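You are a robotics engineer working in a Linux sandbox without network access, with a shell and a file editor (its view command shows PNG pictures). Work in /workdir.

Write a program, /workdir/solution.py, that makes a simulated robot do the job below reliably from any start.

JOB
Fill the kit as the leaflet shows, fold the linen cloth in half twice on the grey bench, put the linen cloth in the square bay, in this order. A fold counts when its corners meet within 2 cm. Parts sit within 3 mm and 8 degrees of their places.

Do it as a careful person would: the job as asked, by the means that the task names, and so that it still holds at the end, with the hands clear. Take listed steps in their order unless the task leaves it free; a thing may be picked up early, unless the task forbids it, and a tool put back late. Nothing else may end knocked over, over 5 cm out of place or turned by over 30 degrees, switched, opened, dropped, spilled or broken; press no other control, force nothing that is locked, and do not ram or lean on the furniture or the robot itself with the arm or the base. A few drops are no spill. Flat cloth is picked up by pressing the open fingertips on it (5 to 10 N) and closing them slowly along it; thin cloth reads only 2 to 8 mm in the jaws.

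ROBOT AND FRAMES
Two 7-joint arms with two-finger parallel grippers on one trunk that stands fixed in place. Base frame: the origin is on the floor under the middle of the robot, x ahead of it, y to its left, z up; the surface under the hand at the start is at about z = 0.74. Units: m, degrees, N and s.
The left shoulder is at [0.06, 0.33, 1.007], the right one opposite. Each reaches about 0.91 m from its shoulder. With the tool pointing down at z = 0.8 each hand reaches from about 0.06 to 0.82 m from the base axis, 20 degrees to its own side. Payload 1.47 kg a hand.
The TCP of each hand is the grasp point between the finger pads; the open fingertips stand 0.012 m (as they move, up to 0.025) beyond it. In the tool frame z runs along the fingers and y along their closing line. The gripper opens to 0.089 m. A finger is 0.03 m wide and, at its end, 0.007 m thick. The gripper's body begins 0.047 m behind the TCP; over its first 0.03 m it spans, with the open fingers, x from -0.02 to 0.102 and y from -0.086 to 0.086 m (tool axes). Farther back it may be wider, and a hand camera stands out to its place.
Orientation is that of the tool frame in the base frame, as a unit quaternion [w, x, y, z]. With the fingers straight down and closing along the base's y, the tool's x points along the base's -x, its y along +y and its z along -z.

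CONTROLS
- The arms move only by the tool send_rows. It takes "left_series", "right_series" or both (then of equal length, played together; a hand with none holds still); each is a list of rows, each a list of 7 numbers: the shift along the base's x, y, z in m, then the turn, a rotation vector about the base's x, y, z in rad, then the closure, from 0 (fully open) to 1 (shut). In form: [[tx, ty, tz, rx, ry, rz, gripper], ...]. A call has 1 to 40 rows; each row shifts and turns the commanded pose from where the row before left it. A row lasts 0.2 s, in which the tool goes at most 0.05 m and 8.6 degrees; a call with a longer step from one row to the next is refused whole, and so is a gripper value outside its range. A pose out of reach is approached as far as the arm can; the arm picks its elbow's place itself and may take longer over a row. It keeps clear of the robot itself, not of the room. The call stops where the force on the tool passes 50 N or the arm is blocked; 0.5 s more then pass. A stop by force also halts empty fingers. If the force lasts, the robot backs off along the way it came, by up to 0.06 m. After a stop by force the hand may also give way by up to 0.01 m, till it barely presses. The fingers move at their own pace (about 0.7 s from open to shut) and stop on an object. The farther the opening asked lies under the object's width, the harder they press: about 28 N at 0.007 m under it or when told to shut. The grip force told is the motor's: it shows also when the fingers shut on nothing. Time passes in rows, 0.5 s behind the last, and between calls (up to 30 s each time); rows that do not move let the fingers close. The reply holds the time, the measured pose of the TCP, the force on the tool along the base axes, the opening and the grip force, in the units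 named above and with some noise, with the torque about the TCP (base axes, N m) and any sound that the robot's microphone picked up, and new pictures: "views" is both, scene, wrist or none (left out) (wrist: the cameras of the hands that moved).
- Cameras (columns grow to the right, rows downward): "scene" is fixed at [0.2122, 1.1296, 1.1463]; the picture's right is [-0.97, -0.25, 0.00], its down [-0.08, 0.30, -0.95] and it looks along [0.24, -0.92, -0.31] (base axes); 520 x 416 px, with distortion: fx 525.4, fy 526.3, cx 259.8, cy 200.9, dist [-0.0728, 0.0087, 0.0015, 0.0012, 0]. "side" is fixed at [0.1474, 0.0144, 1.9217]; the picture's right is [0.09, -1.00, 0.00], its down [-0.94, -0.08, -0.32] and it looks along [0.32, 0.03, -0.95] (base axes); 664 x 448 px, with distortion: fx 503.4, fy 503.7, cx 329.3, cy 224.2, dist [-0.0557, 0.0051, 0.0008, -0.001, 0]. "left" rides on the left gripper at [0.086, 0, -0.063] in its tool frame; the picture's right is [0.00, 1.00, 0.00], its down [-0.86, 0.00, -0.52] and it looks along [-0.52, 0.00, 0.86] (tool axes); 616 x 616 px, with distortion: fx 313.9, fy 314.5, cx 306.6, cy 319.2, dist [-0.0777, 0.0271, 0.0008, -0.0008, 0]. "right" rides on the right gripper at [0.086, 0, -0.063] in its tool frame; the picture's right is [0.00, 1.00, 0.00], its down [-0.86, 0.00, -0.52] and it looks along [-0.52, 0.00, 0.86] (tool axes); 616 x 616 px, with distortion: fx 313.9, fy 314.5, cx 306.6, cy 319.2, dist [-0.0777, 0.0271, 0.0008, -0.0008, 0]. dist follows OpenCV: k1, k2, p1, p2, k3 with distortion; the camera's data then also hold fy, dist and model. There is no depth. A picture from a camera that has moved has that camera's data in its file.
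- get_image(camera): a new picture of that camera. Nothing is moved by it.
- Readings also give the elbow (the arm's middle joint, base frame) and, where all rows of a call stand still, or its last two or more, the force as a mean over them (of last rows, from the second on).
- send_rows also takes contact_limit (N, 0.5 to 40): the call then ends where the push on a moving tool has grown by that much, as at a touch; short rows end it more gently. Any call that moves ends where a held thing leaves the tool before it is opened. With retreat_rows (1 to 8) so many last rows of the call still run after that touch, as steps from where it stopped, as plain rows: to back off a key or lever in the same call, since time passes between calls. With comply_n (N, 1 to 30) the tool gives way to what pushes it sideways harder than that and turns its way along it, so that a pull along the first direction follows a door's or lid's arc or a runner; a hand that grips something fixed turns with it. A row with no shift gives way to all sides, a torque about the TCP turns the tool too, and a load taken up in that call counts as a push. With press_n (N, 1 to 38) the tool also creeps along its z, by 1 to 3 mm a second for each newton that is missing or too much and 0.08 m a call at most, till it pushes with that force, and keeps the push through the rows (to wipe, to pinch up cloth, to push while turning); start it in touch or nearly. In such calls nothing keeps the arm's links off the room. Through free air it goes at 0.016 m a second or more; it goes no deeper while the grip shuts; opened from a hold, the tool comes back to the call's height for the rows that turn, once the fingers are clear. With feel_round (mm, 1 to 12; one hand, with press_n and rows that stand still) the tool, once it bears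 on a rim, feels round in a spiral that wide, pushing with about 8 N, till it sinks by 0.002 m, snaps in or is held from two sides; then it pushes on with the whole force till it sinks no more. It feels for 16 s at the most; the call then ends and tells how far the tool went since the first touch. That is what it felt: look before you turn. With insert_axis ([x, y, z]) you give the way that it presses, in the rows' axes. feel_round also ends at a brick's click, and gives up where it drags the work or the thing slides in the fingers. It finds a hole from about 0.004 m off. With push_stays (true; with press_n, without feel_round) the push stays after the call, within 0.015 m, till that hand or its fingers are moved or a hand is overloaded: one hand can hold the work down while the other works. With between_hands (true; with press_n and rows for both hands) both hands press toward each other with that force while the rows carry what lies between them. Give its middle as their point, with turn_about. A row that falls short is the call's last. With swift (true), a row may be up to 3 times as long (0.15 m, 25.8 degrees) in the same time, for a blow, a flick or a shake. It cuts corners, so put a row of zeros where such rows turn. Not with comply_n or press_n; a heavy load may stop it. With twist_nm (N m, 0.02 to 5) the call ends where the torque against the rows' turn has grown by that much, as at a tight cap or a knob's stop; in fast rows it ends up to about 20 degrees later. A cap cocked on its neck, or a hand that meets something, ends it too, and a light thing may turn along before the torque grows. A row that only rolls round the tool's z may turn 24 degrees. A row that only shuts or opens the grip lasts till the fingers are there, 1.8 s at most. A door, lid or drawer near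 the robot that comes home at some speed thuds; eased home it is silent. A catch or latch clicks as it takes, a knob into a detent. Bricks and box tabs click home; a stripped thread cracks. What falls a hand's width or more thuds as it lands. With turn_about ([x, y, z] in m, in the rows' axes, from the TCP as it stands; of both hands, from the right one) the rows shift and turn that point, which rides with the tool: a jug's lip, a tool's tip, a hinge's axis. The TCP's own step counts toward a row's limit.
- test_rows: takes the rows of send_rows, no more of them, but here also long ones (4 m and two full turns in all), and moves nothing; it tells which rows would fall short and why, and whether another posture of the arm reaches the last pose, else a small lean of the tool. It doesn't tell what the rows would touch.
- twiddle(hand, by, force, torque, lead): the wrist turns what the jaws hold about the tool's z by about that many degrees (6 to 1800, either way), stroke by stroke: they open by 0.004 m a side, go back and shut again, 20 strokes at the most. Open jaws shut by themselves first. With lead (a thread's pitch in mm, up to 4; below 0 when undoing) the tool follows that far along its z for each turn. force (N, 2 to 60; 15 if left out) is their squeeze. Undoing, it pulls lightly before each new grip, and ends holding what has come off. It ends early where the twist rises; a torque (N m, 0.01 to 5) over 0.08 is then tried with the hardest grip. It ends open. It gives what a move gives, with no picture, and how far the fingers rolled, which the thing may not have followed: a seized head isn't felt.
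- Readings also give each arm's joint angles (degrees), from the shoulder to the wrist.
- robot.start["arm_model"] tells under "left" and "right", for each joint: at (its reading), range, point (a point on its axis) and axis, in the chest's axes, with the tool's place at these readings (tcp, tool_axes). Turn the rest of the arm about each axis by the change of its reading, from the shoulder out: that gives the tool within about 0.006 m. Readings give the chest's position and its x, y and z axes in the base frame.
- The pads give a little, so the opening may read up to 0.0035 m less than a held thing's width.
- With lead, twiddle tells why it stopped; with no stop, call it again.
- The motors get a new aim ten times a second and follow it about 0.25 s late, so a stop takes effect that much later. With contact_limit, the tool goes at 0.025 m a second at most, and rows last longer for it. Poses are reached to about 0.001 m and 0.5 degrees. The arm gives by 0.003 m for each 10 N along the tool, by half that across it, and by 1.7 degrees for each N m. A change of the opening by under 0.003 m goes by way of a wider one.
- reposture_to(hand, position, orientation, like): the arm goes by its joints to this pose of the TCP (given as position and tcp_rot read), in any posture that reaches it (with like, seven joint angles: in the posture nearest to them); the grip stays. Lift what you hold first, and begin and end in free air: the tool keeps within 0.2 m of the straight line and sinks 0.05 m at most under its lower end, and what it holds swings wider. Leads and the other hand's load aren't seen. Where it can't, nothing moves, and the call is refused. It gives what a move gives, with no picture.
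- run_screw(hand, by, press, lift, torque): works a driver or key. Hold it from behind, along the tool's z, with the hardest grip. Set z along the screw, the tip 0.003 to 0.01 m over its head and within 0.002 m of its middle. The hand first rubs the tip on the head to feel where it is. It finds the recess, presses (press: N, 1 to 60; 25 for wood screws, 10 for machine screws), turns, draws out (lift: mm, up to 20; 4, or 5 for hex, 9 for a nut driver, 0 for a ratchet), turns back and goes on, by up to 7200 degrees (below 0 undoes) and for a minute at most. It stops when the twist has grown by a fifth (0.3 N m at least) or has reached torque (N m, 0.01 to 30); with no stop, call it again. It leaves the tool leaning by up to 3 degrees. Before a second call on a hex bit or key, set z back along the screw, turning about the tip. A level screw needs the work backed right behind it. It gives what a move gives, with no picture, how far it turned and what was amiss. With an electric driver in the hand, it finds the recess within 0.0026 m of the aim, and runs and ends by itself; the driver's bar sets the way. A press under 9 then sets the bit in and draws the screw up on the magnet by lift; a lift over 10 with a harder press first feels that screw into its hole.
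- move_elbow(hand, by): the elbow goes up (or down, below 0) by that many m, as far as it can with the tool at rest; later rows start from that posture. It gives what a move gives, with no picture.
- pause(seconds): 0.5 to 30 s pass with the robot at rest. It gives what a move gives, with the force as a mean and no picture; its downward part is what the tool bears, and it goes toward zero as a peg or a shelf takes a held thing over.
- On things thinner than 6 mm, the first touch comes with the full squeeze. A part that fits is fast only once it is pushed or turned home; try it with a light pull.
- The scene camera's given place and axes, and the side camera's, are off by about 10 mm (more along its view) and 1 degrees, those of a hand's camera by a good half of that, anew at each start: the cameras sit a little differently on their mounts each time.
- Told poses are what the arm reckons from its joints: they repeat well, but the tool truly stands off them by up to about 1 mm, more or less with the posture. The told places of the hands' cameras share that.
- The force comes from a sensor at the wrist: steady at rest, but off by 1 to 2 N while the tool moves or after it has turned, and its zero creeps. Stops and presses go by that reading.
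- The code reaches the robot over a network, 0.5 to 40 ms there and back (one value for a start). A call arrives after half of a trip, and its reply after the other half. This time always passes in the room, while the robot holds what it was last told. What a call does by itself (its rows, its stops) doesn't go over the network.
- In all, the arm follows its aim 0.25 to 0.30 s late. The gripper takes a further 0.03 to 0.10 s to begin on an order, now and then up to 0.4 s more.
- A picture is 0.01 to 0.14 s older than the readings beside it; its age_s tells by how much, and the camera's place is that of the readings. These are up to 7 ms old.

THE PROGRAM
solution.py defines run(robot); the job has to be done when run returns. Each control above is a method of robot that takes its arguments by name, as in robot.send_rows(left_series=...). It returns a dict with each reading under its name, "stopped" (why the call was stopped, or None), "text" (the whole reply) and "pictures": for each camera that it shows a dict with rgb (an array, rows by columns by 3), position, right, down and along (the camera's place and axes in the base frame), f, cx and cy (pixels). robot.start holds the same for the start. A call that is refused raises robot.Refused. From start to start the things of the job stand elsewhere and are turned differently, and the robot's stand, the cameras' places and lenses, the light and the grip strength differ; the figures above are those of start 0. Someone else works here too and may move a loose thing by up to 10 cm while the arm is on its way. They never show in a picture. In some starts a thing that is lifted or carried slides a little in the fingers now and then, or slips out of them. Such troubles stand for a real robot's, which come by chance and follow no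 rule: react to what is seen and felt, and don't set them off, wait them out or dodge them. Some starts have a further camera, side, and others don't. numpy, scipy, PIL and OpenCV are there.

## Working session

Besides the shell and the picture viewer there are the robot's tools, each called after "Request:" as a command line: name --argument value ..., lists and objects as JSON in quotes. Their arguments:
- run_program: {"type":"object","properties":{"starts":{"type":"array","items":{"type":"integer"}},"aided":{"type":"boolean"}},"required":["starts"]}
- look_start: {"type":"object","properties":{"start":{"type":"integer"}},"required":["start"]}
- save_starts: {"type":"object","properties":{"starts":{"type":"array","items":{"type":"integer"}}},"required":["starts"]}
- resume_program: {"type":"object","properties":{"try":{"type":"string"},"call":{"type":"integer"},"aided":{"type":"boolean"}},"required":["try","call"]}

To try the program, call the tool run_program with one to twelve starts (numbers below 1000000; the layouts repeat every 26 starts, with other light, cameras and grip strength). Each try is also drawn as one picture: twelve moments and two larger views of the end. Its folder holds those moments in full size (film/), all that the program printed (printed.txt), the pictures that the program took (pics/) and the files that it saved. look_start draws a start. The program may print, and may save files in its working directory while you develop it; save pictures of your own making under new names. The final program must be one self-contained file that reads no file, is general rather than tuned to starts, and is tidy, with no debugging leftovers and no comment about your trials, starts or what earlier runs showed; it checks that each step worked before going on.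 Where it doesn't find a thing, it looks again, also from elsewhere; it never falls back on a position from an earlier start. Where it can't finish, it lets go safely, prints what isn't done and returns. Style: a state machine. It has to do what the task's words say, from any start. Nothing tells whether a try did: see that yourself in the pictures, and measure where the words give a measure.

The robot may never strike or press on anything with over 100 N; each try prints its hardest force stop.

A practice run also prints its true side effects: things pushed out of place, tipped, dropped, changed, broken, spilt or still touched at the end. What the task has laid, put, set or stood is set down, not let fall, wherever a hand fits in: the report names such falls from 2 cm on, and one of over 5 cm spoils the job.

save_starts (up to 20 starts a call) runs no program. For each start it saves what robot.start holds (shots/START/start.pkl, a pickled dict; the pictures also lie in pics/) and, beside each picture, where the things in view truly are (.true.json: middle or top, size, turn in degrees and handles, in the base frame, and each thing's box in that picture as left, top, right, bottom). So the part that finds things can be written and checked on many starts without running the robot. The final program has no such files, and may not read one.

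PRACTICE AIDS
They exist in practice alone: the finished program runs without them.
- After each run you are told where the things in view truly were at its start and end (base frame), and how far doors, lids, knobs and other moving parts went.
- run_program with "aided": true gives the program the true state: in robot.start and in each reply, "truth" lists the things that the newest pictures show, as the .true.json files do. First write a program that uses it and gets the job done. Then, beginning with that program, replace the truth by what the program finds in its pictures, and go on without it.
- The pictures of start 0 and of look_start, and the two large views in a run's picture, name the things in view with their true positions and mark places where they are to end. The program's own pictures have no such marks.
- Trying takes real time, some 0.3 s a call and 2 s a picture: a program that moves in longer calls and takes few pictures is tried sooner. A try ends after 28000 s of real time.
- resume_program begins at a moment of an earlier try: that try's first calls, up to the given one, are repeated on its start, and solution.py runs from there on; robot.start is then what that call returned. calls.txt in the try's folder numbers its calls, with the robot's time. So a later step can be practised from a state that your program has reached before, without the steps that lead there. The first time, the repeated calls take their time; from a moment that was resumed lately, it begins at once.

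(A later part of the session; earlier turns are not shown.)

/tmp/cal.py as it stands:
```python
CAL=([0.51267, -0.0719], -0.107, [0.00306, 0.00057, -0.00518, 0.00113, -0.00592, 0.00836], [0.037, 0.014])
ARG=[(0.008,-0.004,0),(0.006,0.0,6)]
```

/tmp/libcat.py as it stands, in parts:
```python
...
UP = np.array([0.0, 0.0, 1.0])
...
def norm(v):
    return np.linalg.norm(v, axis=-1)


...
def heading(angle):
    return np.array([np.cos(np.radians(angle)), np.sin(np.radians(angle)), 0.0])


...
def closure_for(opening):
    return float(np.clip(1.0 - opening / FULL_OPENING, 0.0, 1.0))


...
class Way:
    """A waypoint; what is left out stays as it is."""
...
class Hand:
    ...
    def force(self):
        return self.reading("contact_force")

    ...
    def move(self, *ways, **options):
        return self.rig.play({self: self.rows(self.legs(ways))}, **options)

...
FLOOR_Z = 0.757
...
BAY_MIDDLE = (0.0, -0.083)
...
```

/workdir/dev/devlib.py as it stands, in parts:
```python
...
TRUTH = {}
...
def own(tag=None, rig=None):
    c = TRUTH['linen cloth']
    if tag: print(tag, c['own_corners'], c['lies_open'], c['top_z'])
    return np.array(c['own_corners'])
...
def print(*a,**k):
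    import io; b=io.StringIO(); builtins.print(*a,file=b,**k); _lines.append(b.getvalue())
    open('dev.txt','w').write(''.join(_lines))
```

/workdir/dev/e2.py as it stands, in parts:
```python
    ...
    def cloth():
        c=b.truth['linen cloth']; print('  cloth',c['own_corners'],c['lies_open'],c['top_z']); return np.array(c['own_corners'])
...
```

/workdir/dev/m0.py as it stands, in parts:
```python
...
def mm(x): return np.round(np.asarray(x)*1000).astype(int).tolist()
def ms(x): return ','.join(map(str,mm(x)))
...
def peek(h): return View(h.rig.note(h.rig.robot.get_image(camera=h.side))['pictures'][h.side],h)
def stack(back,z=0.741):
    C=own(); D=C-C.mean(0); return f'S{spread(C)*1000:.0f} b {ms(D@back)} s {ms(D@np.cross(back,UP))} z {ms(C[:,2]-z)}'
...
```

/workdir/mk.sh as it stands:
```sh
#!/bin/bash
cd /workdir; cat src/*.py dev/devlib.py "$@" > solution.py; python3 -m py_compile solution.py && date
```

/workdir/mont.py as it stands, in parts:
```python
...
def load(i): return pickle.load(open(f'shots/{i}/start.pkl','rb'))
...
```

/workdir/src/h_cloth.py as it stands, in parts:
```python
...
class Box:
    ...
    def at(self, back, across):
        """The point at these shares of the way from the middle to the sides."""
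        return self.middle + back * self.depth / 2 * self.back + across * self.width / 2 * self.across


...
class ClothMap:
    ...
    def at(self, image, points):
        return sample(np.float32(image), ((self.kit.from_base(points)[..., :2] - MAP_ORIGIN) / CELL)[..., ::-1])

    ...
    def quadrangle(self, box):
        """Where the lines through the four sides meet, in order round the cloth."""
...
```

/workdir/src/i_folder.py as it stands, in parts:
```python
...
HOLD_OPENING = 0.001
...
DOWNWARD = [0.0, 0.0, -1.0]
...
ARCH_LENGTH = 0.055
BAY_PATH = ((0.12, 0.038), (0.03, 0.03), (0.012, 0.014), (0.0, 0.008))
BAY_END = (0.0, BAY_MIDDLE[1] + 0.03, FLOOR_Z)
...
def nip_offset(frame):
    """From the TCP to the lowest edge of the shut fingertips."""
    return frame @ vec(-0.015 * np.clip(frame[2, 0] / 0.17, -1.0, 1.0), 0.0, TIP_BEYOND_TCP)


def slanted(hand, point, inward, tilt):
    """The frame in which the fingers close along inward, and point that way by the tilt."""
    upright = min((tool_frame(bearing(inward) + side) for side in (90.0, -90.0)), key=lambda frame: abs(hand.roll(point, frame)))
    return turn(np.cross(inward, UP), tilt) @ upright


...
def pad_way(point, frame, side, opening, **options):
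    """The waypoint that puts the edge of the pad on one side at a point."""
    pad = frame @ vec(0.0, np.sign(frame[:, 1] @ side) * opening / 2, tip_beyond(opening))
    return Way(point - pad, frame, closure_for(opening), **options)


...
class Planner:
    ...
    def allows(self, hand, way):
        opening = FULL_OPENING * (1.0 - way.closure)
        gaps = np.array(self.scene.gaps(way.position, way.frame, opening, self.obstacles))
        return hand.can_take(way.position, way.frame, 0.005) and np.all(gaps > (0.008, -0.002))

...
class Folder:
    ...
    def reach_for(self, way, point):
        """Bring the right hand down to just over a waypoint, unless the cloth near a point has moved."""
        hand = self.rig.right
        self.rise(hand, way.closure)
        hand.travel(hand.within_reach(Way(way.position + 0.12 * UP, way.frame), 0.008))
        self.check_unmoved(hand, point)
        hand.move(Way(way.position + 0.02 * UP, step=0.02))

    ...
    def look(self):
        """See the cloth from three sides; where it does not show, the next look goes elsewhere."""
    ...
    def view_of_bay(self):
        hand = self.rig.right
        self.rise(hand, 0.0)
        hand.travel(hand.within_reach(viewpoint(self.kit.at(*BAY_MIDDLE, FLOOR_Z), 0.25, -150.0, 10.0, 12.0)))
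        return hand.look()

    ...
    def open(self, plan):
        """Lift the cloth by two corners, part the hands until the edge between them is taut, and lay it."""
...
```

```bash
cd /workdir && for s in 57 61 64 66 75 65; do t=$(grep stow_cloth runs/113_start$s/dev.txt | head -1 | cut -d' ' -f1); echo "== $s $t"; awk -v t=$t '{ if (match($0,/[0-9]+\.[0-9]+/)) { x=substr($0,RSTART,RLENGTH)+0; if (x>t-9 && x<t+3) print substr($0,1,110)} }' runs/113_start$s/calls.txt; done; head -5 runs/113_start66/calls.txt; sed -n 1,285p src/b_motion.py
```

```text
== 57 722
374 713.1 s send_rows
375 714.7 s reposture_to
376 715.7 s pause
377 715.7 s get_image
378 717.9 s reposture_to
379 718.9 s pause
380 718.9 s get_image
381 721.1 s reposture_to
382 722.1 s pause
383 722.2 s get_image
384 723.7 s send_rows
== 61 838
429 830.0 s reposture_to
430 831.1 s pause
431 831.1 s get_image
432 833.3 s reposture_to
433 834.3 s pause
434 834.4 s get_image
435 836.6 s reposture_to
436 837.6 s pause
437 837.6 s get_image
438 839.3 s send_rows
== 64 766
398 758.3 s reposture_to
399 759.3 s pause
400 759.3 s get_image
401 761.5 s reposture_to
402 762.5 s pause
403 762.5 s get_image
404 764.8 s reposture_to
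405 765.8 s pause
406 765.8 s get_image
407 767.4 s send_rows
== 66 698
371 689.9 s reposture_to
372 690.9 s pause
373 690.9 s get_image
374 693.2 s reposture_to
375 694.2 s pause
376 694.2 s get_image
377 696.5 s reposture_to
378 697.5 s pause
379 697.5 s get_image
380 699.3 s send_rows
== 75 948
455 939.2 s send_rows
456 940.9 s reposture_to
457 941.9 s pause
458 942.0 s get_image
459 944.2 s reposture_to
460 945.3 s pause
461 945.3 s get_image
462 947.5 s reposture_to
463 948.5 s pause
464 948.5 s get_image
465 950.2 s send_rows
== 65 1201
585 1193.3 s reposture_to
586 1194.3 s pause
587 1194.3 s get_image
588 1196.5 s reposture_to
589 1197.5 s pause
590 1197.5 s get_image
591 1199.8 s reposture_to
592 1200.8 s pause
593 1200.8 s get_image
594 1202.4 s send_rows
1 3.6 s reposture_to
2 7.4 s reposture_to
3 8.4 s pause
4 8.4 s get_image
5 13.1 s send_rows
# --------------------------------------------------------------------------
# Arms
# --------------------------------------------------------------------------

FULL_OPENING = 0.0887
TIP_BEYOND_TCP = 0.025
WRIST_BEHIND_TCP = 0.247
WRIST_OFFSET = 0.076
# How far the wrist may be from the shoulder; folded closer, the right arm would put its elbow out to the wall.
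WRIST_RANGE = {"left": (0.165, 0.640), "right": (0.215, 0.640)}
UPPER_ARM, FOREARM = 0.298, 0.351
ROW_SHIFT = 0.04
ROW_TURN = 8.0
ROWS_PER_CALL = 40


def closure_for(opening):
    return float(np.clip(1.0 - opening / FULL_OPENING, 0.0, 1.0))


def tip_beyond(opening):
    """The fingers swing: the wider they stand, the less they reach beyond the TCP."""
    return TIP_BEYOND_TCP - 9.3 * (opening / 2 - 0.007) ** 2


def gripper_boxes(opening):
    """The gripper as boxes in the tool frame, each as its low and its high corner."""
    half, tip = opening / 2, tip_beyond(opening)
    finger = [((-0.0155, half, tip - 0.010), (0.0155, half + 0.0075, tip)),
              ((-0.0160, half, tip - 0.050), (0.0160, half + 0.0135, tip - 0.010)),
              ((-0.0160, half, tip - 0.058), (0.0160, half + 0.0300, tip - 0.044)),
              ((-0.0160, half, tip - 0.100), (0.0160, half + 0.0500, tip - 0.056))]
    mirrored = [((low[0], -high[1], low[2]), (high[0], -low[1], high[2])) for low, high in finger]
    body = [((-0.024, -0.052, -0.080), (0.024, 0.052, -0.046)),
            ((-0.057, -0.052, -0.250), (0.060, 0.052, -0.078)),
            ((0.060, -0.026, -0.120), (0.106, 0.026, -0.060))]
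    return np.array(finger + mirrored + body)


def gripper_points(position, frame, opening):
    boxes = gripper_boxes(opening)
    shares = np.array(list(itertools.product((0, 0.25, 0.5, 0.75, 1), (0, 0.5, 1), (0, 0.5, 1))))
    return position + (boxes[:, :1] + shares * (boxes[:, 1:] - boxes[:, :1])).reshape(-1, 3) @ frame.T


class Chain:
    """An arm's joints, from the model that the robot tells at the start."""

    def __init__(self, model, chest):
        self.rest = vec(model["at"])
        self.points = np.array(model["point"]) + vec(chest)
        self.axes = unit(model["axis"])
        self.limits = np.array(model["range"]).T
        self.tcp, self.frame = vec(model["tcp"]) + vec(chest), np.array(model["tool_axes"]).T

    def pose(self, angles):
        """Place and frame of the tool, and point and axis of each joint."""
        frame, shift, points, axes = np.eye(3), np.zeros(3), [], []
        for point, axis, angle in zip(self.points, self.axes, angles - self.rest):
            points.append(frame @ point + shift)
            axes.append(frame @ axis)
            frame = frame @ turn(axis, angle)
            shift = points[-1] - frame @ point
        return frame @ self.tcp + shift, frame @ self.frame, np.array(points), np.array(axes)

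    def solve(self, position, frame, angles, free=np.ones(7)):
        """Joint angles for a pose, found from the given ones; None if there are none."""
        for _ in range(60):
            at, turned, points, axes = self.pose(angles)
            error = vec(position - at, 0.3 * to_rotvec(frame @ turned.T))
            if norm(error) < 1e-3:
                return angles
            jacobian = np.vstack([np.cross(axes, at - points).T, 0.3 * axes.T]) * free
            step = jacobian.T @ np.linalg.solve(jacobian @ jacobian.T + 1e-4 * np.eye(6), error)
            angles = np.clip(angles + np.degrees(step) * min(1.0, 0.3 / (abs(step).max() + 1e-9)), *self.limits)
        return None

    def elbow(self, angles):
        return self.pose(angles)[2][2]


@dataclass
class Way:
    """A waypoint; what is left out stays as it is."""
    position: np.ndarray = None
    frame: np.ndarray = None
    closure: float = None
    step: float = ROW_SHIFT
    rows: int = 1


class Hand:
    """One arm with its gripper and camera; keeps track of the commanded pose."""

    def __init__(self, rig, side):
        self.rig, self.side = rig, side
        model = rig.state["arm_model"][side]
        self.chain = Chain(model, rig.state["chest position"])
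        self.shoulder = self.chain.points[0]
        self.mirror = np.sign(self.chain.axes[0, 2])
        self.closure = closure_for(self.opening)
        self.mount_error, self.colour_cast = np.zeros(6), np.zeros(2)
        self.resync()

    def reading(self, name):
        return np.array(self.rig.state[f"{self.side}_{name}"], float)

    @property
    def opening(self):
        return float(self.reading("opening"))

    @property
    def force(self):
        return self.reading("contact_force")

    def measured(self):
        w, x, y, z = self.reading("tcp_rot")
        return self.reading("position"), Rotation.from_quat([x, y, z, w]).as_matrix()

    def resync(self):
        self.position, self.frame = self.measured()

    def azimuth(self, position, frame):
        return bearing(position - WRIST_BEHIND_TCP * frame[:, 2] - self.shoulder)

    def roll(self, position, frame):
        """How far a pose turns the last joint from the middle of its range."""
        return wrap(yaw_and_swing(frame)[0] - self.azimuth(position, frame) - 180.0)

    def reach_margin(self, position, frame):
        """Distance by which a pose lies inside the arm's range."""
        along = frame[:, 2]
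        arm = position - WRIST_BEHIND_TCP * along - self.shoulder
        ahead = arm @ along
        span = np.hypot(ahead, norm(arm - ahead * along) - WRIST_OFFSET)
        least, most = WRIST_RANGE[self.side]
        return min(span - least, most - span)

    def skeleton(self, position, frame):
        """Points along the middle of the links from the elbow to the gripper, with the elbow high."""
        along = frame[:, 2]
        knuckle = position - WRIST_BEHIND_TCP * along
        wrist = knuckle + WRIST_OFFSET * unit(np.cross(along, np.cross(along, knuckle - self.shoulder)))
        span, outward = norm(wrist - self.shoulder), unit(wrist - self.shoulder)
        ahead = min((UPPER_ARM ** 2 - FOREARM ** 2 + span ** 2) / (2 * span), UPPER_ARM)
        elbow = self.shoulder + ahead * outward + np.sqrt(UPPER_ARM ** 2 - ahead ** 2) * unit(UP - outward[2] * outward)
        return np.vstack([np.linspace(elbow, wrist, 9), np.linspace(knuckle, position - 0.11 * along, 4)])

    def can_take(self, position, frame, margin=0.0):
        return self.reach_margin(position, frame) > margin and abs(self.roll(position, frame)) < 160.0

    def within_reach(self, way, margin=0.02):
        """The waypoint, drawn in or out as far as the arm's range asks."""
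        outward = heading(bearing(way.position - self.shoulder))
        for shift in sorted(np.arange(-0.3, 0.2, 0.01), key=abs):
            if self.reach_margin(way.position + shift * outward, way.frame) > margin:
                return replace(way, position=way.position + shift * outward)
        raise Trouble("a pose was out of reach")

    def legs(self, ways):
        """Start and end of each leg, with yaws unwound so that the last joint stays in range."""
        yaw, tip = yaw_and_swing(self.frame)
        middle = self.azimuth(self.position, self.frame) - 180.0
        guess = middle - self.mirror * self.reading("joint angles")[6]
        here = vec(self.position, guess + wrap(yaw - guess), tip, self.closure)
        frame, legs = self.frame, []
        for way in ways:
            there = here.copy()
            if way.position is not None:
                there[:3] = way.position
            if way.frame is not None:
                frame = way.frame
                yaw, there[4:7] = yaw_and_swing(frame)
                middle += wrap(self.azimuth(there[:3], frame) - 180.0 - middle)
                there[3] = middle + wrap(yaw - middle)
            if way.closure is not None:
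                there[7] = way.closure
            turned = abs(there[3] - here[3]) + np.degrees(norm(there[4:7] - here[4:7]))
            count = max(way.rows, norm(there[:3] - here[:3]) / way.step, turned / ROW_TURN)
            legs.append((here, there, int(np.ceil(count - 1e-6))))
            here = there
        return legs

    def halfway(self, way):
        at = np.mean(self.legs([way])[0][:2], 0)
        return replace(way, position=at[:3], frame=from_rotvec(at[4:7]) @ tool_frame(at[3]))

    def rows(self, legs):
        """Rows for send_rows, each with the commanded pose it leads to."""
        position, frame, rows = self.position, self.frame, []
        for here, there, count in legs:
            for share in np.arange(1, count + 1) / count:
                at = here + (there - here) * share
                new_frame = from_rotvec(at[4:7]) @ tool_frame(at[3])
                row = vec(at[:3] - position, to_rotvec(new_frame @ frame.T), np.clip(at[7], 0.0, 1.0))
                position, frame = at[:3], new_frame
                rows.append((row.tolist(), position, frame))
        return rows

    def move(self, *ways, **options):
        return self.rig.play({self: self.rows(self.legs(ways))}, **options)

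    def easy_posture(self, position, frame):
        """Joint angles for a pose, with the elbow high and not outside the shoulder."""
        def awkwardness(angles):
            elbow = self.chain.elbow(angles) - self.shoulder
            return 4.0 * max(0.0, -self.mirror * elbow[1]) + abs(angles[2]) / 1000.0

        azimuth, roll = self.azimuth(position, frame), self.roll(position, frame)
        postures = []
        for twist in (0.0, -20.0, 20.0, -40.0, 40.0):
            guess = vec(self.mirror * azimuth - twist, 0, twist, 90, 0, 80, -self.mirror * roll)
            postures.append(self.chain.solve(position, frame, guess, free=vec(1, 1, 0, 1, 1, 1, 1)))
        return min((angles for angles in postures if angles is not None), key=awkwardness, default=None)

    def travel(self, way):
        """A long move through free air that ends in an easy posture."""
        angles = self.easy_posture(way.position, way.frame)
        if angles is None:
            raise Trouble("a pose was out of reach")
        x, y, z, w = Rotation.from_matrix(way.frame).as_quat()
        try:
            reply = self.rig.note(self.rig.robot.reposture_to(
                hand=self.side, position=way.position.tolist(), orientation=[w, x, y, z], like=angles.tolist()))
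        except self.rig.robot.Refused as refusal:
            raise Trouble(f"move refused: {refusal}") from None
        self.resync()
        if reply["stopped"]:
            raise Trouble(reply["stopped"])

    def feasible(self, *ways):
        rows = [row for row, _, _ in self.rows(self.legs(ways))][:ROWS_PER_CALL]
        reply = self.rig.robot.test_rows(**{f"{self.side}_series": rows})
        return "would fall short" not in reply["text"]

    def look(self):
        self.rig.wait(0.5)
        reply = self.rig.note(self.rig.robot.get_image(camera=self.side))
        return View(reply["pictures"][self.side], self)


class Rig:
    """The robot with its latest readings."""

    def __init__(self, robot):
        self.robot = robot
        self.state = dict(robot.start)
        self.left, self.right = Hand(self, "left"), Hand(self, "right")

    def note(self, reply):
        self.state.update(reply)
        return reply

    def wait(self, seconds):
        self.note(self.robot.pause(seconds=seconds))

    def together(self, ways, **options):
        """Move the hands so that each passes its waypoints at the same moments as the other."""
        legs = {hand: hand.legs(own) for hand, own in ways.items()}
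        counts = np.max([[leg[2] for leg in own] for own in legs.values()], 0)
        return self.play({hand: hand.rows([(*leg[:2], count) for leg, count in zip(own, counts)])
                          for hand, own in legs.items()}, **options)

    def play(self, plans, **options):
        """Send the rows.  True where a touch that was asked for ended the move."""
        for first in range(0, len(next(iter(plans.values()))), ROWS_PER_CALL):
            part = {hand: rows[first:first + ROWS_PER_CALL] for hand, rows in plans.items()}
            series = {f"{hand.side}_series": [row[0] for row in rows] for hand, rows in part.items()}
            try:
                reply = self.note(self.robot.send_rows(views="none", **series, **options))
            except self.robot.Refused as refusal:
                raise Trouble(f"move refused: {refusal}") from None
            short = "out of reach" in reply["text"]
            for hand, rows in part.items():
                row, hand.position, hand.frame = rows[-1]
                hand.closure = row[6]
                if reply["stopped"] or short or "press_n" in options:
                    hand.resync()
            if reply["stopped"] and ("as much as was asked" in reply["stopped"] or "feel_round" in options):
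                return True
            if reply["stopped"] or short:
                raise Trouble(reply["stopped"] or "a pose was out of reach")
        return False
```

```bash
cd /workdir && cat > rm <<'EOF'
#!/bin/bash
# rm runprefix script [python line] : build for resumes at any start of a run
cd /workdir; (echo "CALS=["; grep -h CAL runs/$1*/dev.txt | sed 's/CAL //; s/$/,/'; echo "]"; echo "$3") > /tmp/cal.py; ./mk.sh dev/m0.py dev/r0.py dev/r1.py dev/rr.py /tmp/cal.py $2 >/dev/null
EOF
mv rm rsm; chmod +x rsm
cat > dev/rr.py <<'EOF'
_resume=resume
def resume(robot):
    global CAL,KIT
    T={t['name']:t for t in robot.get_image(camera='scene').get('truth') or []}; TRUTH.update(T)
    c=np.array(T['class kit']['centre'][:2]); CAL=min(CALS,key=lambda k:norm(np.array(k[0][:2])-c))
    job,F,R=_resume(robot); KIT=F.kit
    F.back=heading(KIT.yaw-90); F.last_seen=np.array(TRUTH['linen cloth']['centre']); return job,F,R
def show(tag,R,z=0.758):
    peek(R); n=R.position+nip_offset(R.frame); C=own()
    print(f'  {tag} {R.opening*1000:.1f} F{R.force[2]:.0f}',stack(heading(-90),z),'len',ms(norm(C-n)*0+np.hypot(C[:,1]-n[1],C[:,2]-n[2])),'y',mm(C.mean(0)[1]-KIT.middle[1]-BAY_MIDDLE[1]),'top',mm(TRUTH['linen cloth']['top_z']-z))
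EOF
cat > dev/r20.py <<'EOF'
def stow2(self,log=True,pinned=True,push=7.0):
    def pinning(point, back, opening, **options):
        return pad_way(point, slanted(hand, pin, back, np.degrees(0.0012 / (opening + 0.007))), back, opening, **options)
    hand, box = self.rig.right, self.box
    pin = self.cloth.map.quadrangle(box)[2:].mean(0) + ARCH_LENGTH * box.back + 0.004 * UP
    down = pinning(pin, box.back, ARCH_LENGTH + 0.008, step=0.005)
    self.reach_for(down, pin)
    hand.move(down)
    hand.move(Way(rows=8), press_n=8.0, insert_axis=DOWNWARD)
    if log: show('pin',hand,0.741)
    pin[2] += hand.position[2] - down.position[2]
    for opening in np.linspace(ARCH_LENGTH + 0.008, 0.0, 7)[1:-1]:
        hand.move(pinning(pin, box.back, opening, rows=3))
    hand.move(Way(pinning(pin, box.back, 0.004).position, closure=closure_for(HOLD_OPENING)), Way(rows=2))
    if log: show('arch',hand,0.741)
    back, end = heading(self.kit.yaw - 90.0), self.kit.at(*BAY_END)
    carried = [pinning(pin + 0.05 * UP - 0.04 * box.back, box.back, 0.006, step=0.005),
               *(pinning(end + short * back + height * UP, back, 0.006, step=0.008) for short, height in BAY_PATH)]
    carried=[replace(way, closure=None) for way in carried]
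    hand.move(carried[0])
    if log: show('up',hand,0.741)
    hand.move(*carried[1:3])
    if log: show('over',hand)
    hand.move(*carried[3:], Way(rows=2))
    if log: show('in',hand)
    pin = end + 0.004 * UP
    if pinned:
        z=hand.position[2]; hand.move(Way(rows=8), press_n=push, insert_axis=DOWNWARD); pin[2]+=0.004+hand.position[2]-z
        if log: show('pressed %.0f'%(1000*(pin[2]-FLOOR_Z)),hand)
        for opening in (0.02,0.035,0.05,0.063): hand.move(pinning(pin, back, opening, rows=3))
        if log: show('open',hand)
        hand.move(Way(hand.position+0.015*UP,step=0.004),Way(hand.position+0.08*UP,step=0.01))
    else:
        hand.move(pinning(pin + 0.006 * UP, back, 0.045, rows=8), pinning(pin + 0.018 * UP, back, 0.06, rows=4), pinning(pin + 0.08 * UP, back, 0.06, step=0.01))
    show('free',hand)
@guarded
def run(robot):
    job,F,R=resume(robot); F.look(); stow2(F,**ARG); F.view_of_bay(); show('end',R)
EOF
./rsm 113 dev/r20.py "ARG=dict()"
```

```text
(no output)
```

Request:
resume_program --try "113_start66" --call 379 --aided true

```text
start 66: the program ran to its end; ended at 751 s after 46 calls; force stops 0; side effects: none; picture: runs/114_start66/film.png
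truly, at the start (base frame, m): green gel jar middle [0.531, 0.543, 0.754], turned -54.0 degrees; blue gel jar middle [0.389, 0.517, 0.754], turned 92.0 degrees; pink gel jar middle [0.334, 0.497, 0.754], turned 137.0 degrees; purple gel jar middle [0.462, 0.513, 0.754], turned 108.0 degrees; beige gel jar middle [0.363, 0.364, 0.766], turned 149.0 degrees; ring mould middle [0.426, 0.305, 0.763], turned -90.0 degrees; mixing beaker middle [0.582, 0.513, 0.757], turned -175.0 degrees; gloss bottle middle [0.614, 0.402, 0.791], turned 150.0 degrees; yellow tint bottle middle [0.574, 0.328, 0.787], turned 153.0 degrees; red tint bottle middle [0.41, 0.432, 0.787], turned 145.0 degrees; small resin bottle middle [0.333, 0.308, 0.799], turned 41.0 degrees; linen cloth middle [0.489, -0.232, 0.756], its own corners [[0.504, -0.355, 0.741], [0.498, -0.263, 0.741], [0.471, -0.141, 0.741], [0.373, -0.204, 0.741]], 28% lying open; grey bench top [0.685, 0.205, 0.74], turned -90.0 degrees; square bay top [0.462, -0.006, 0.757], turned -90.0 degrees; class kit middle [0.462, 0.077, 0.762], turned -90.0 degrees; kit board middle [0.58, 0.175, 0.75], turned -90.0 degrees
truly, at the end (base frame, m): green gel jar middle [0.435, 0.115, 0.774], turned -69.0 degrees; blue gel jar middle [0.489, 0.114, 0.774], turned 47.0 degrees; pink gel jar middle [0.436, 0.222, 0.774], turned 62.0 degrees; purple gel jar middle [0.49, 0.222, 0.774], turned 33.0 degrees; beige gel jar middle [0.436, 0.169, 0.774], turned 103.0 degrees; ring mould middle [0.381, 0.115, 0.771], turned -120.0 degrees; mixing beaker middle [0.381, 0.223, 0.78], turned -110.0 degrees; gloss bottle middle [0.49, 0.168, 0.799], turned 135.0 degrees; yellow tint bottle middle [0.543, 0.115, 0.795], turned 123.0 degrees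; red tint bottle middle [0.544, 0.223, 0.795], turned 70.0 degrees; small resin bottle middle [0.544, 0.169, 0.807], turned -4.0 degrees; linen cloth middle [0.464, 0.002, 0.763], its own corners [[0.399, -0.061, 0.758], [0.401, -0.057, 0.759], [0.4, -0.061, 0.76], [0.404, -0.063, 0.77]], 23% lying open; grey bench top [0.685, 0.205, 0.74], turned -90.0 degrees; square bay top [0.462, -0.005, 0.757], turned -90.0 degrees; class kit middle [0.462, 0.078, 0.762], turned -90.0 degrees; kit board middle [0.58, 0.175, 0.75], turned -90.0 degrees
```

```bash
cd /workdir && cat runs/114_start66/dev.txt
```

```text
  a0.26 140x143 f0.96 PACKET S15 b -4,-5,4,4 s 3,-1,0,-2 z 0,1,1,12
  pin 64.4 F7 S15 b -4,-4,5,4 s 3,-1,0,-2 z 0,1,1,12 len 105,105,114,114 y -334 top 14
  arch 9.2 F8 S14 b -3,-3,3,2 s 3,-1,0,-3 z 0,1,1,12 len 81,81,87,86 y -337 top 30
  up 5.3 F0 S12 b -3,-3,1,4 s 2,-1,0,-3 z 0,1,1,8 len 78,77,80,78 y -275 top 79
  over 5.3 F0 S11 b 1,-4,1,3 s 2,-1,1,-2 z 0,1,2,10 len 79,75,79,78 y -70 top 57
  in 5.3 F0 S13 b 0,-4,1,2 s 2,0,1,-3 z 0,1,2,12 len 84,80,85,86 y -51 top 35
  pressed 2 5.3 F6 S14 b 0,-4,1,2 s 3,0,1,-3 z 0,1,2,12 len 84,80,85,86 y -50 top 32
  open 64.7 F9 S13 b 1,-3,1,2 s 2,0,0,-3 z 0,1,2,12 len 115,112,116,118 y -53 top 27
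  free 63.4 F-0 S13 b 1,-3,1,3 s 2,0,1,-3 z 0,1,2,12 len 138,134,137,133 y -53 top 27
  end 88.8 F-0 S13 b 1,-3,1,3 s 2,0,1,-3 z 0,1,2,12 len 147,145,145,136 y -53 top 27
```

```bash
cd /workdir && ls runs/114_start66/ runs/114_start66/pics | head -50; ./py - <<'EOF'
import pickle,cv2,numpy as np
L=pickle.load(open('runs/114_start66/log.pkl','rb'))
ims=[cv2.imdecode(l['pic']['png'],1)[...,::-1] for l in L[-6:]]
cv2.imwrite('v/a.png',np.vstack([np.hstack([cv2.resize(i,(450,450)) for i in ims[k:k+3]]) for k in (0,3)]))
EOF
```

```text
runs/114_start66/:
calls.txt
dev.txt
film
film.png
log.pkl
pics
printed.txt
solution.py

runs/114_start66/pics:
429_right.json
429_right.png
430_scene.json
430_scene.png
434_right.json
434_right.png
437_right.json
437_right.png
440_right.json
440_right.png
444_right.json
444_right.png
448_right.json
448_right.png
455_right.json
455_right.png
457_right.json
457_right.png
460_right.json
460_right.png
462_right.json
462_right.png
464_right.json
464_right.png
469_right.json
469_right.png
471_right.json
471_right.png
475_right.json
475_right.png
476_right.json
476_right.png
```

View /workdir/v/a.png

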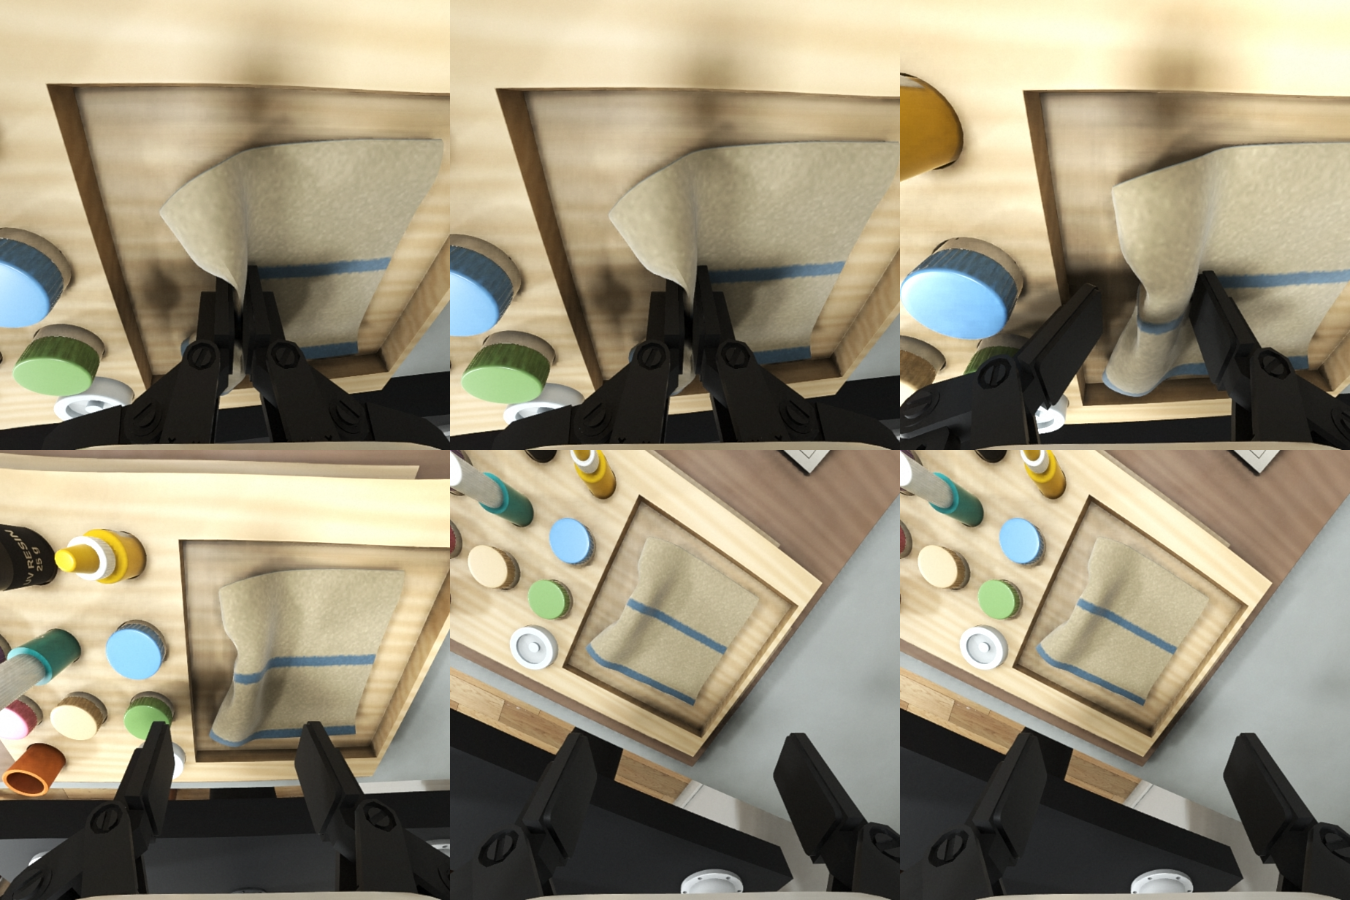

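```bash
cd /workdir && cat > dev/r21.py <<'EOF'
exec(open('/workdir/dev/r20.py').read().split('@guarded')[0]) if False else None
EOF
sed '/^@guarded/,$d' dev/r20.py > dev/r21.py; cat >> dev/r21.py <<'EOF'
def iron(F,mode,behind=0.02,high=0.002,last=0.07):
    R=F.rig.right; back=heading(F.kit.yaw-90); pin=F.kit.at(*BAY_END)+behind*back+0.008*UP
    def way(opening,rise,lift=0.0,**o): return pad_way(pin+lift*UP,slanted(R,pin,back,-np.degrees(np.arcsin(rise/(opening+0.007)))),back,opening,**o)
    if mode=='slide': steps=[(o,high) for o in np.linspace(0.008,last,6)]
    else: steps=[(0.045,0.032),(0.045,0.024),(0.047,0.016),(0.05,0.008),(0.055,0.002),(0.065,0.001)]
    print('allows',[F.planner.allows(R,way(*s)) for s in steps])
    R.move(way(*steps[0],0.05,rows=4),way(*steps[0],step=0.008))
    z=R.position[2]; R.move(Way(rows=8),press_n=7.0,insert_axis=DOWNWARD); pin[2]+=R.position[2]-z; show('pinned',R)
    for k,s in enumerate(steps[1:]):
        R.move(way(*s,rows=3))
        if k in (1,4): show('iron',R)
    R.move(Way(R.position+0.015*UP,step=0.004),Way(R.position+0.08*UP,step=0.01)); show('free',R)
BAY_END=(0.0,BAY_MIDDLE[1]+0.022,FLOOR_Z)
@guarded
def run(robot):
    job,F,R=resume(robot); F.look(); stow2(F,log=False); iron(F,**ARG); F.view_of_bay(); show('end',R)
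EOF
./rsm 113 dev/r21.py "ARG=dict(mode='slide')"
```

```text
(no output)
```

Request:
resume_program --try "113_start66" --call 379 --aided true

```text
start 66: the program ran to its end; ended at 764 s after 51 calls; force stops 0; side effects: none; picture: runs/115_start66/film.png
truly, at the start (base frame, m): green gel jar middle [0.531, 0.543, 0.754], turned -54.0 degrees; blue gel jar middle [0.389, 0.517, 0.754], turned 92.0 degrees; pink gel jar middle [0.334, 0.497, 0.754], turned 137.0 degrees; purple gel jar middle [0.462, 0.513, 0.754], turned 108.0 degrees; beige gel jar middle [0.363, 0.364, 0.766], turned 149.0 degrees; ring mould middle [0.426, 0.305, 0.763], turned -90.0 degrees; mixing beaker middle [0.582, 0.513, 0.757], turned -175.0 degrees; gloss bottle middle [0.614, 0.402, 0.791], turned 150.0 degrees; yellow tint bottle middle [0.574, 0.328, 0.787], turned 153.0 degrees; red tint bottle middle [0.41, 0.432, 0.787], turned 145.0 degrees; small resin bottle middle [0.333, 0.308, 0.799], turned 41.0 degrees; linen cloth middle [0.489, -0.232, 0.756], its own corners [[0.504, -0.355, 0.741], [0.498, -0.263, 0.741], [0.471, -0.141, 0.741], [0.373, -0.204, 0.741]], 28% lying open; grey bench top [0.685, 0.205, 0.74], turned -90.0 degrees; square bay top [0.462, -0.006, 0.757], turned -90.0 degrees; class kit middle [0.462, 0.077, 0.762], turned -90.0 degrees; kit board middle [0.58, 0.175, 0.75], turned -90.0 degrees
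truly, at the end (base frame, m): green gel jar middle [0.435, 0.115, 0.774], turned -69.0 degrees; blue gel jar middle [0.489, 0.114, 0.774], turned 47.0 degrees; pink gel jar middle [0.436, 0.223, 0.774], turned 62.0 degrees; purple gel jar middle [0.49, 0.222, 0.774], turned 33.0 degrees; beige gel jar middle [0.436, 0.169, 0.774], turned 103.0 degrees; ring mould middle [0.381, 0.115, 0.771], turned -120.0 degrees; mixing beaker middle [0.381, 0.223, 0.78], turned -110.0 degrees; gloss bottle middle [0.49, 0.168, 0.799], turned 135.0 degrees; yellow tint bottle middle [0.543, 0.115, 0.795], turned 123.0 degrees; red tint bottle middle [0.544, 0.223, 0.795], turned 70.0 degrees; small resin bottle middle [0.544, 0.169, 0.807], turned -4.0 degrees; linen cloth middle [0.465, 0.011, 0.761], its own corners [[0.404, -0.059, 0.758], [0.407, -0.056, 0.759], [0.406, -0.06, 0.76], [0.409, -0.057, 0.77]], 25% lying open; square bay top [0.462, -0.005, 0.757], turned -90.0 degrees; class kit middle [0.462, 0.078, 0.762], turned -90.0 degrees; kit board middle [0.58, 0.175, 0.75], turned -90.0 degrees; class kit leaflet middle [0.744, 0.175, 0.885], turned -90.0 degrees
```

```bash
cd /workdir && cat > lastp.py <<'EOF'
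import pickle,cv2,numpy as np,sys
L=pickle.load(open(f'runs/{sys.argv[1]}/log.pkl','rb'))
ims=[cv2.resize(cv2.imdecode(l['pic']['png'],1)[...,::-1],(400,400)) for l in L[-6:]]
cv2.imwrite('v/a.png',np.vstack([np.hstack(ims[k:k+3]) for k in (0,3)]))
EOF
cat runs/115_start66/dev.txt; ./py lastp.py 115_start66
```

```text
  a0.26 139x142 f0.97 PACKET S15 b -4,-5,4,4 s 3,-1,0,-2 z 0,1,1,12
  free 63.4 F0 S14 b 0,-4,1,2 s 3,-1,2,-3 z 0,1,2,12 len 139,135,139,135 y -64 top 26
allows [np.True_, np.True_, np.True_, np.True_, np.True_, np.True_]
  pinned 8.3 F7 S14 b 0,-4,0,2 s 2,-1,1,-4 z 0,1,2,12 len 70,66,70,73 y -63 top 26
  iron 32.7 F6 S14 b 1,-4,1,2 s 2,0,1,-4 z 0,1,2,12 len 81,77,81,84 y -62 top 23
  iron 68.3 F7 S13 b 1,-2,2,0 s 2,-1,0,-3 z 0,1,2,12 len 91,88,92,92 y -53 top 25
  free 70.0 F0 S13 b 1,-2,2,-1 s 3,0,1,-2 z 0,1,2,12 len 117,114,116,108 y -51 top 25
  end 88.8 F0 S13 b 1,-2,2,-1 s 3,0,1,-2 z 0,1,2,12 len 146,144,144,133 y -51 top 25
```

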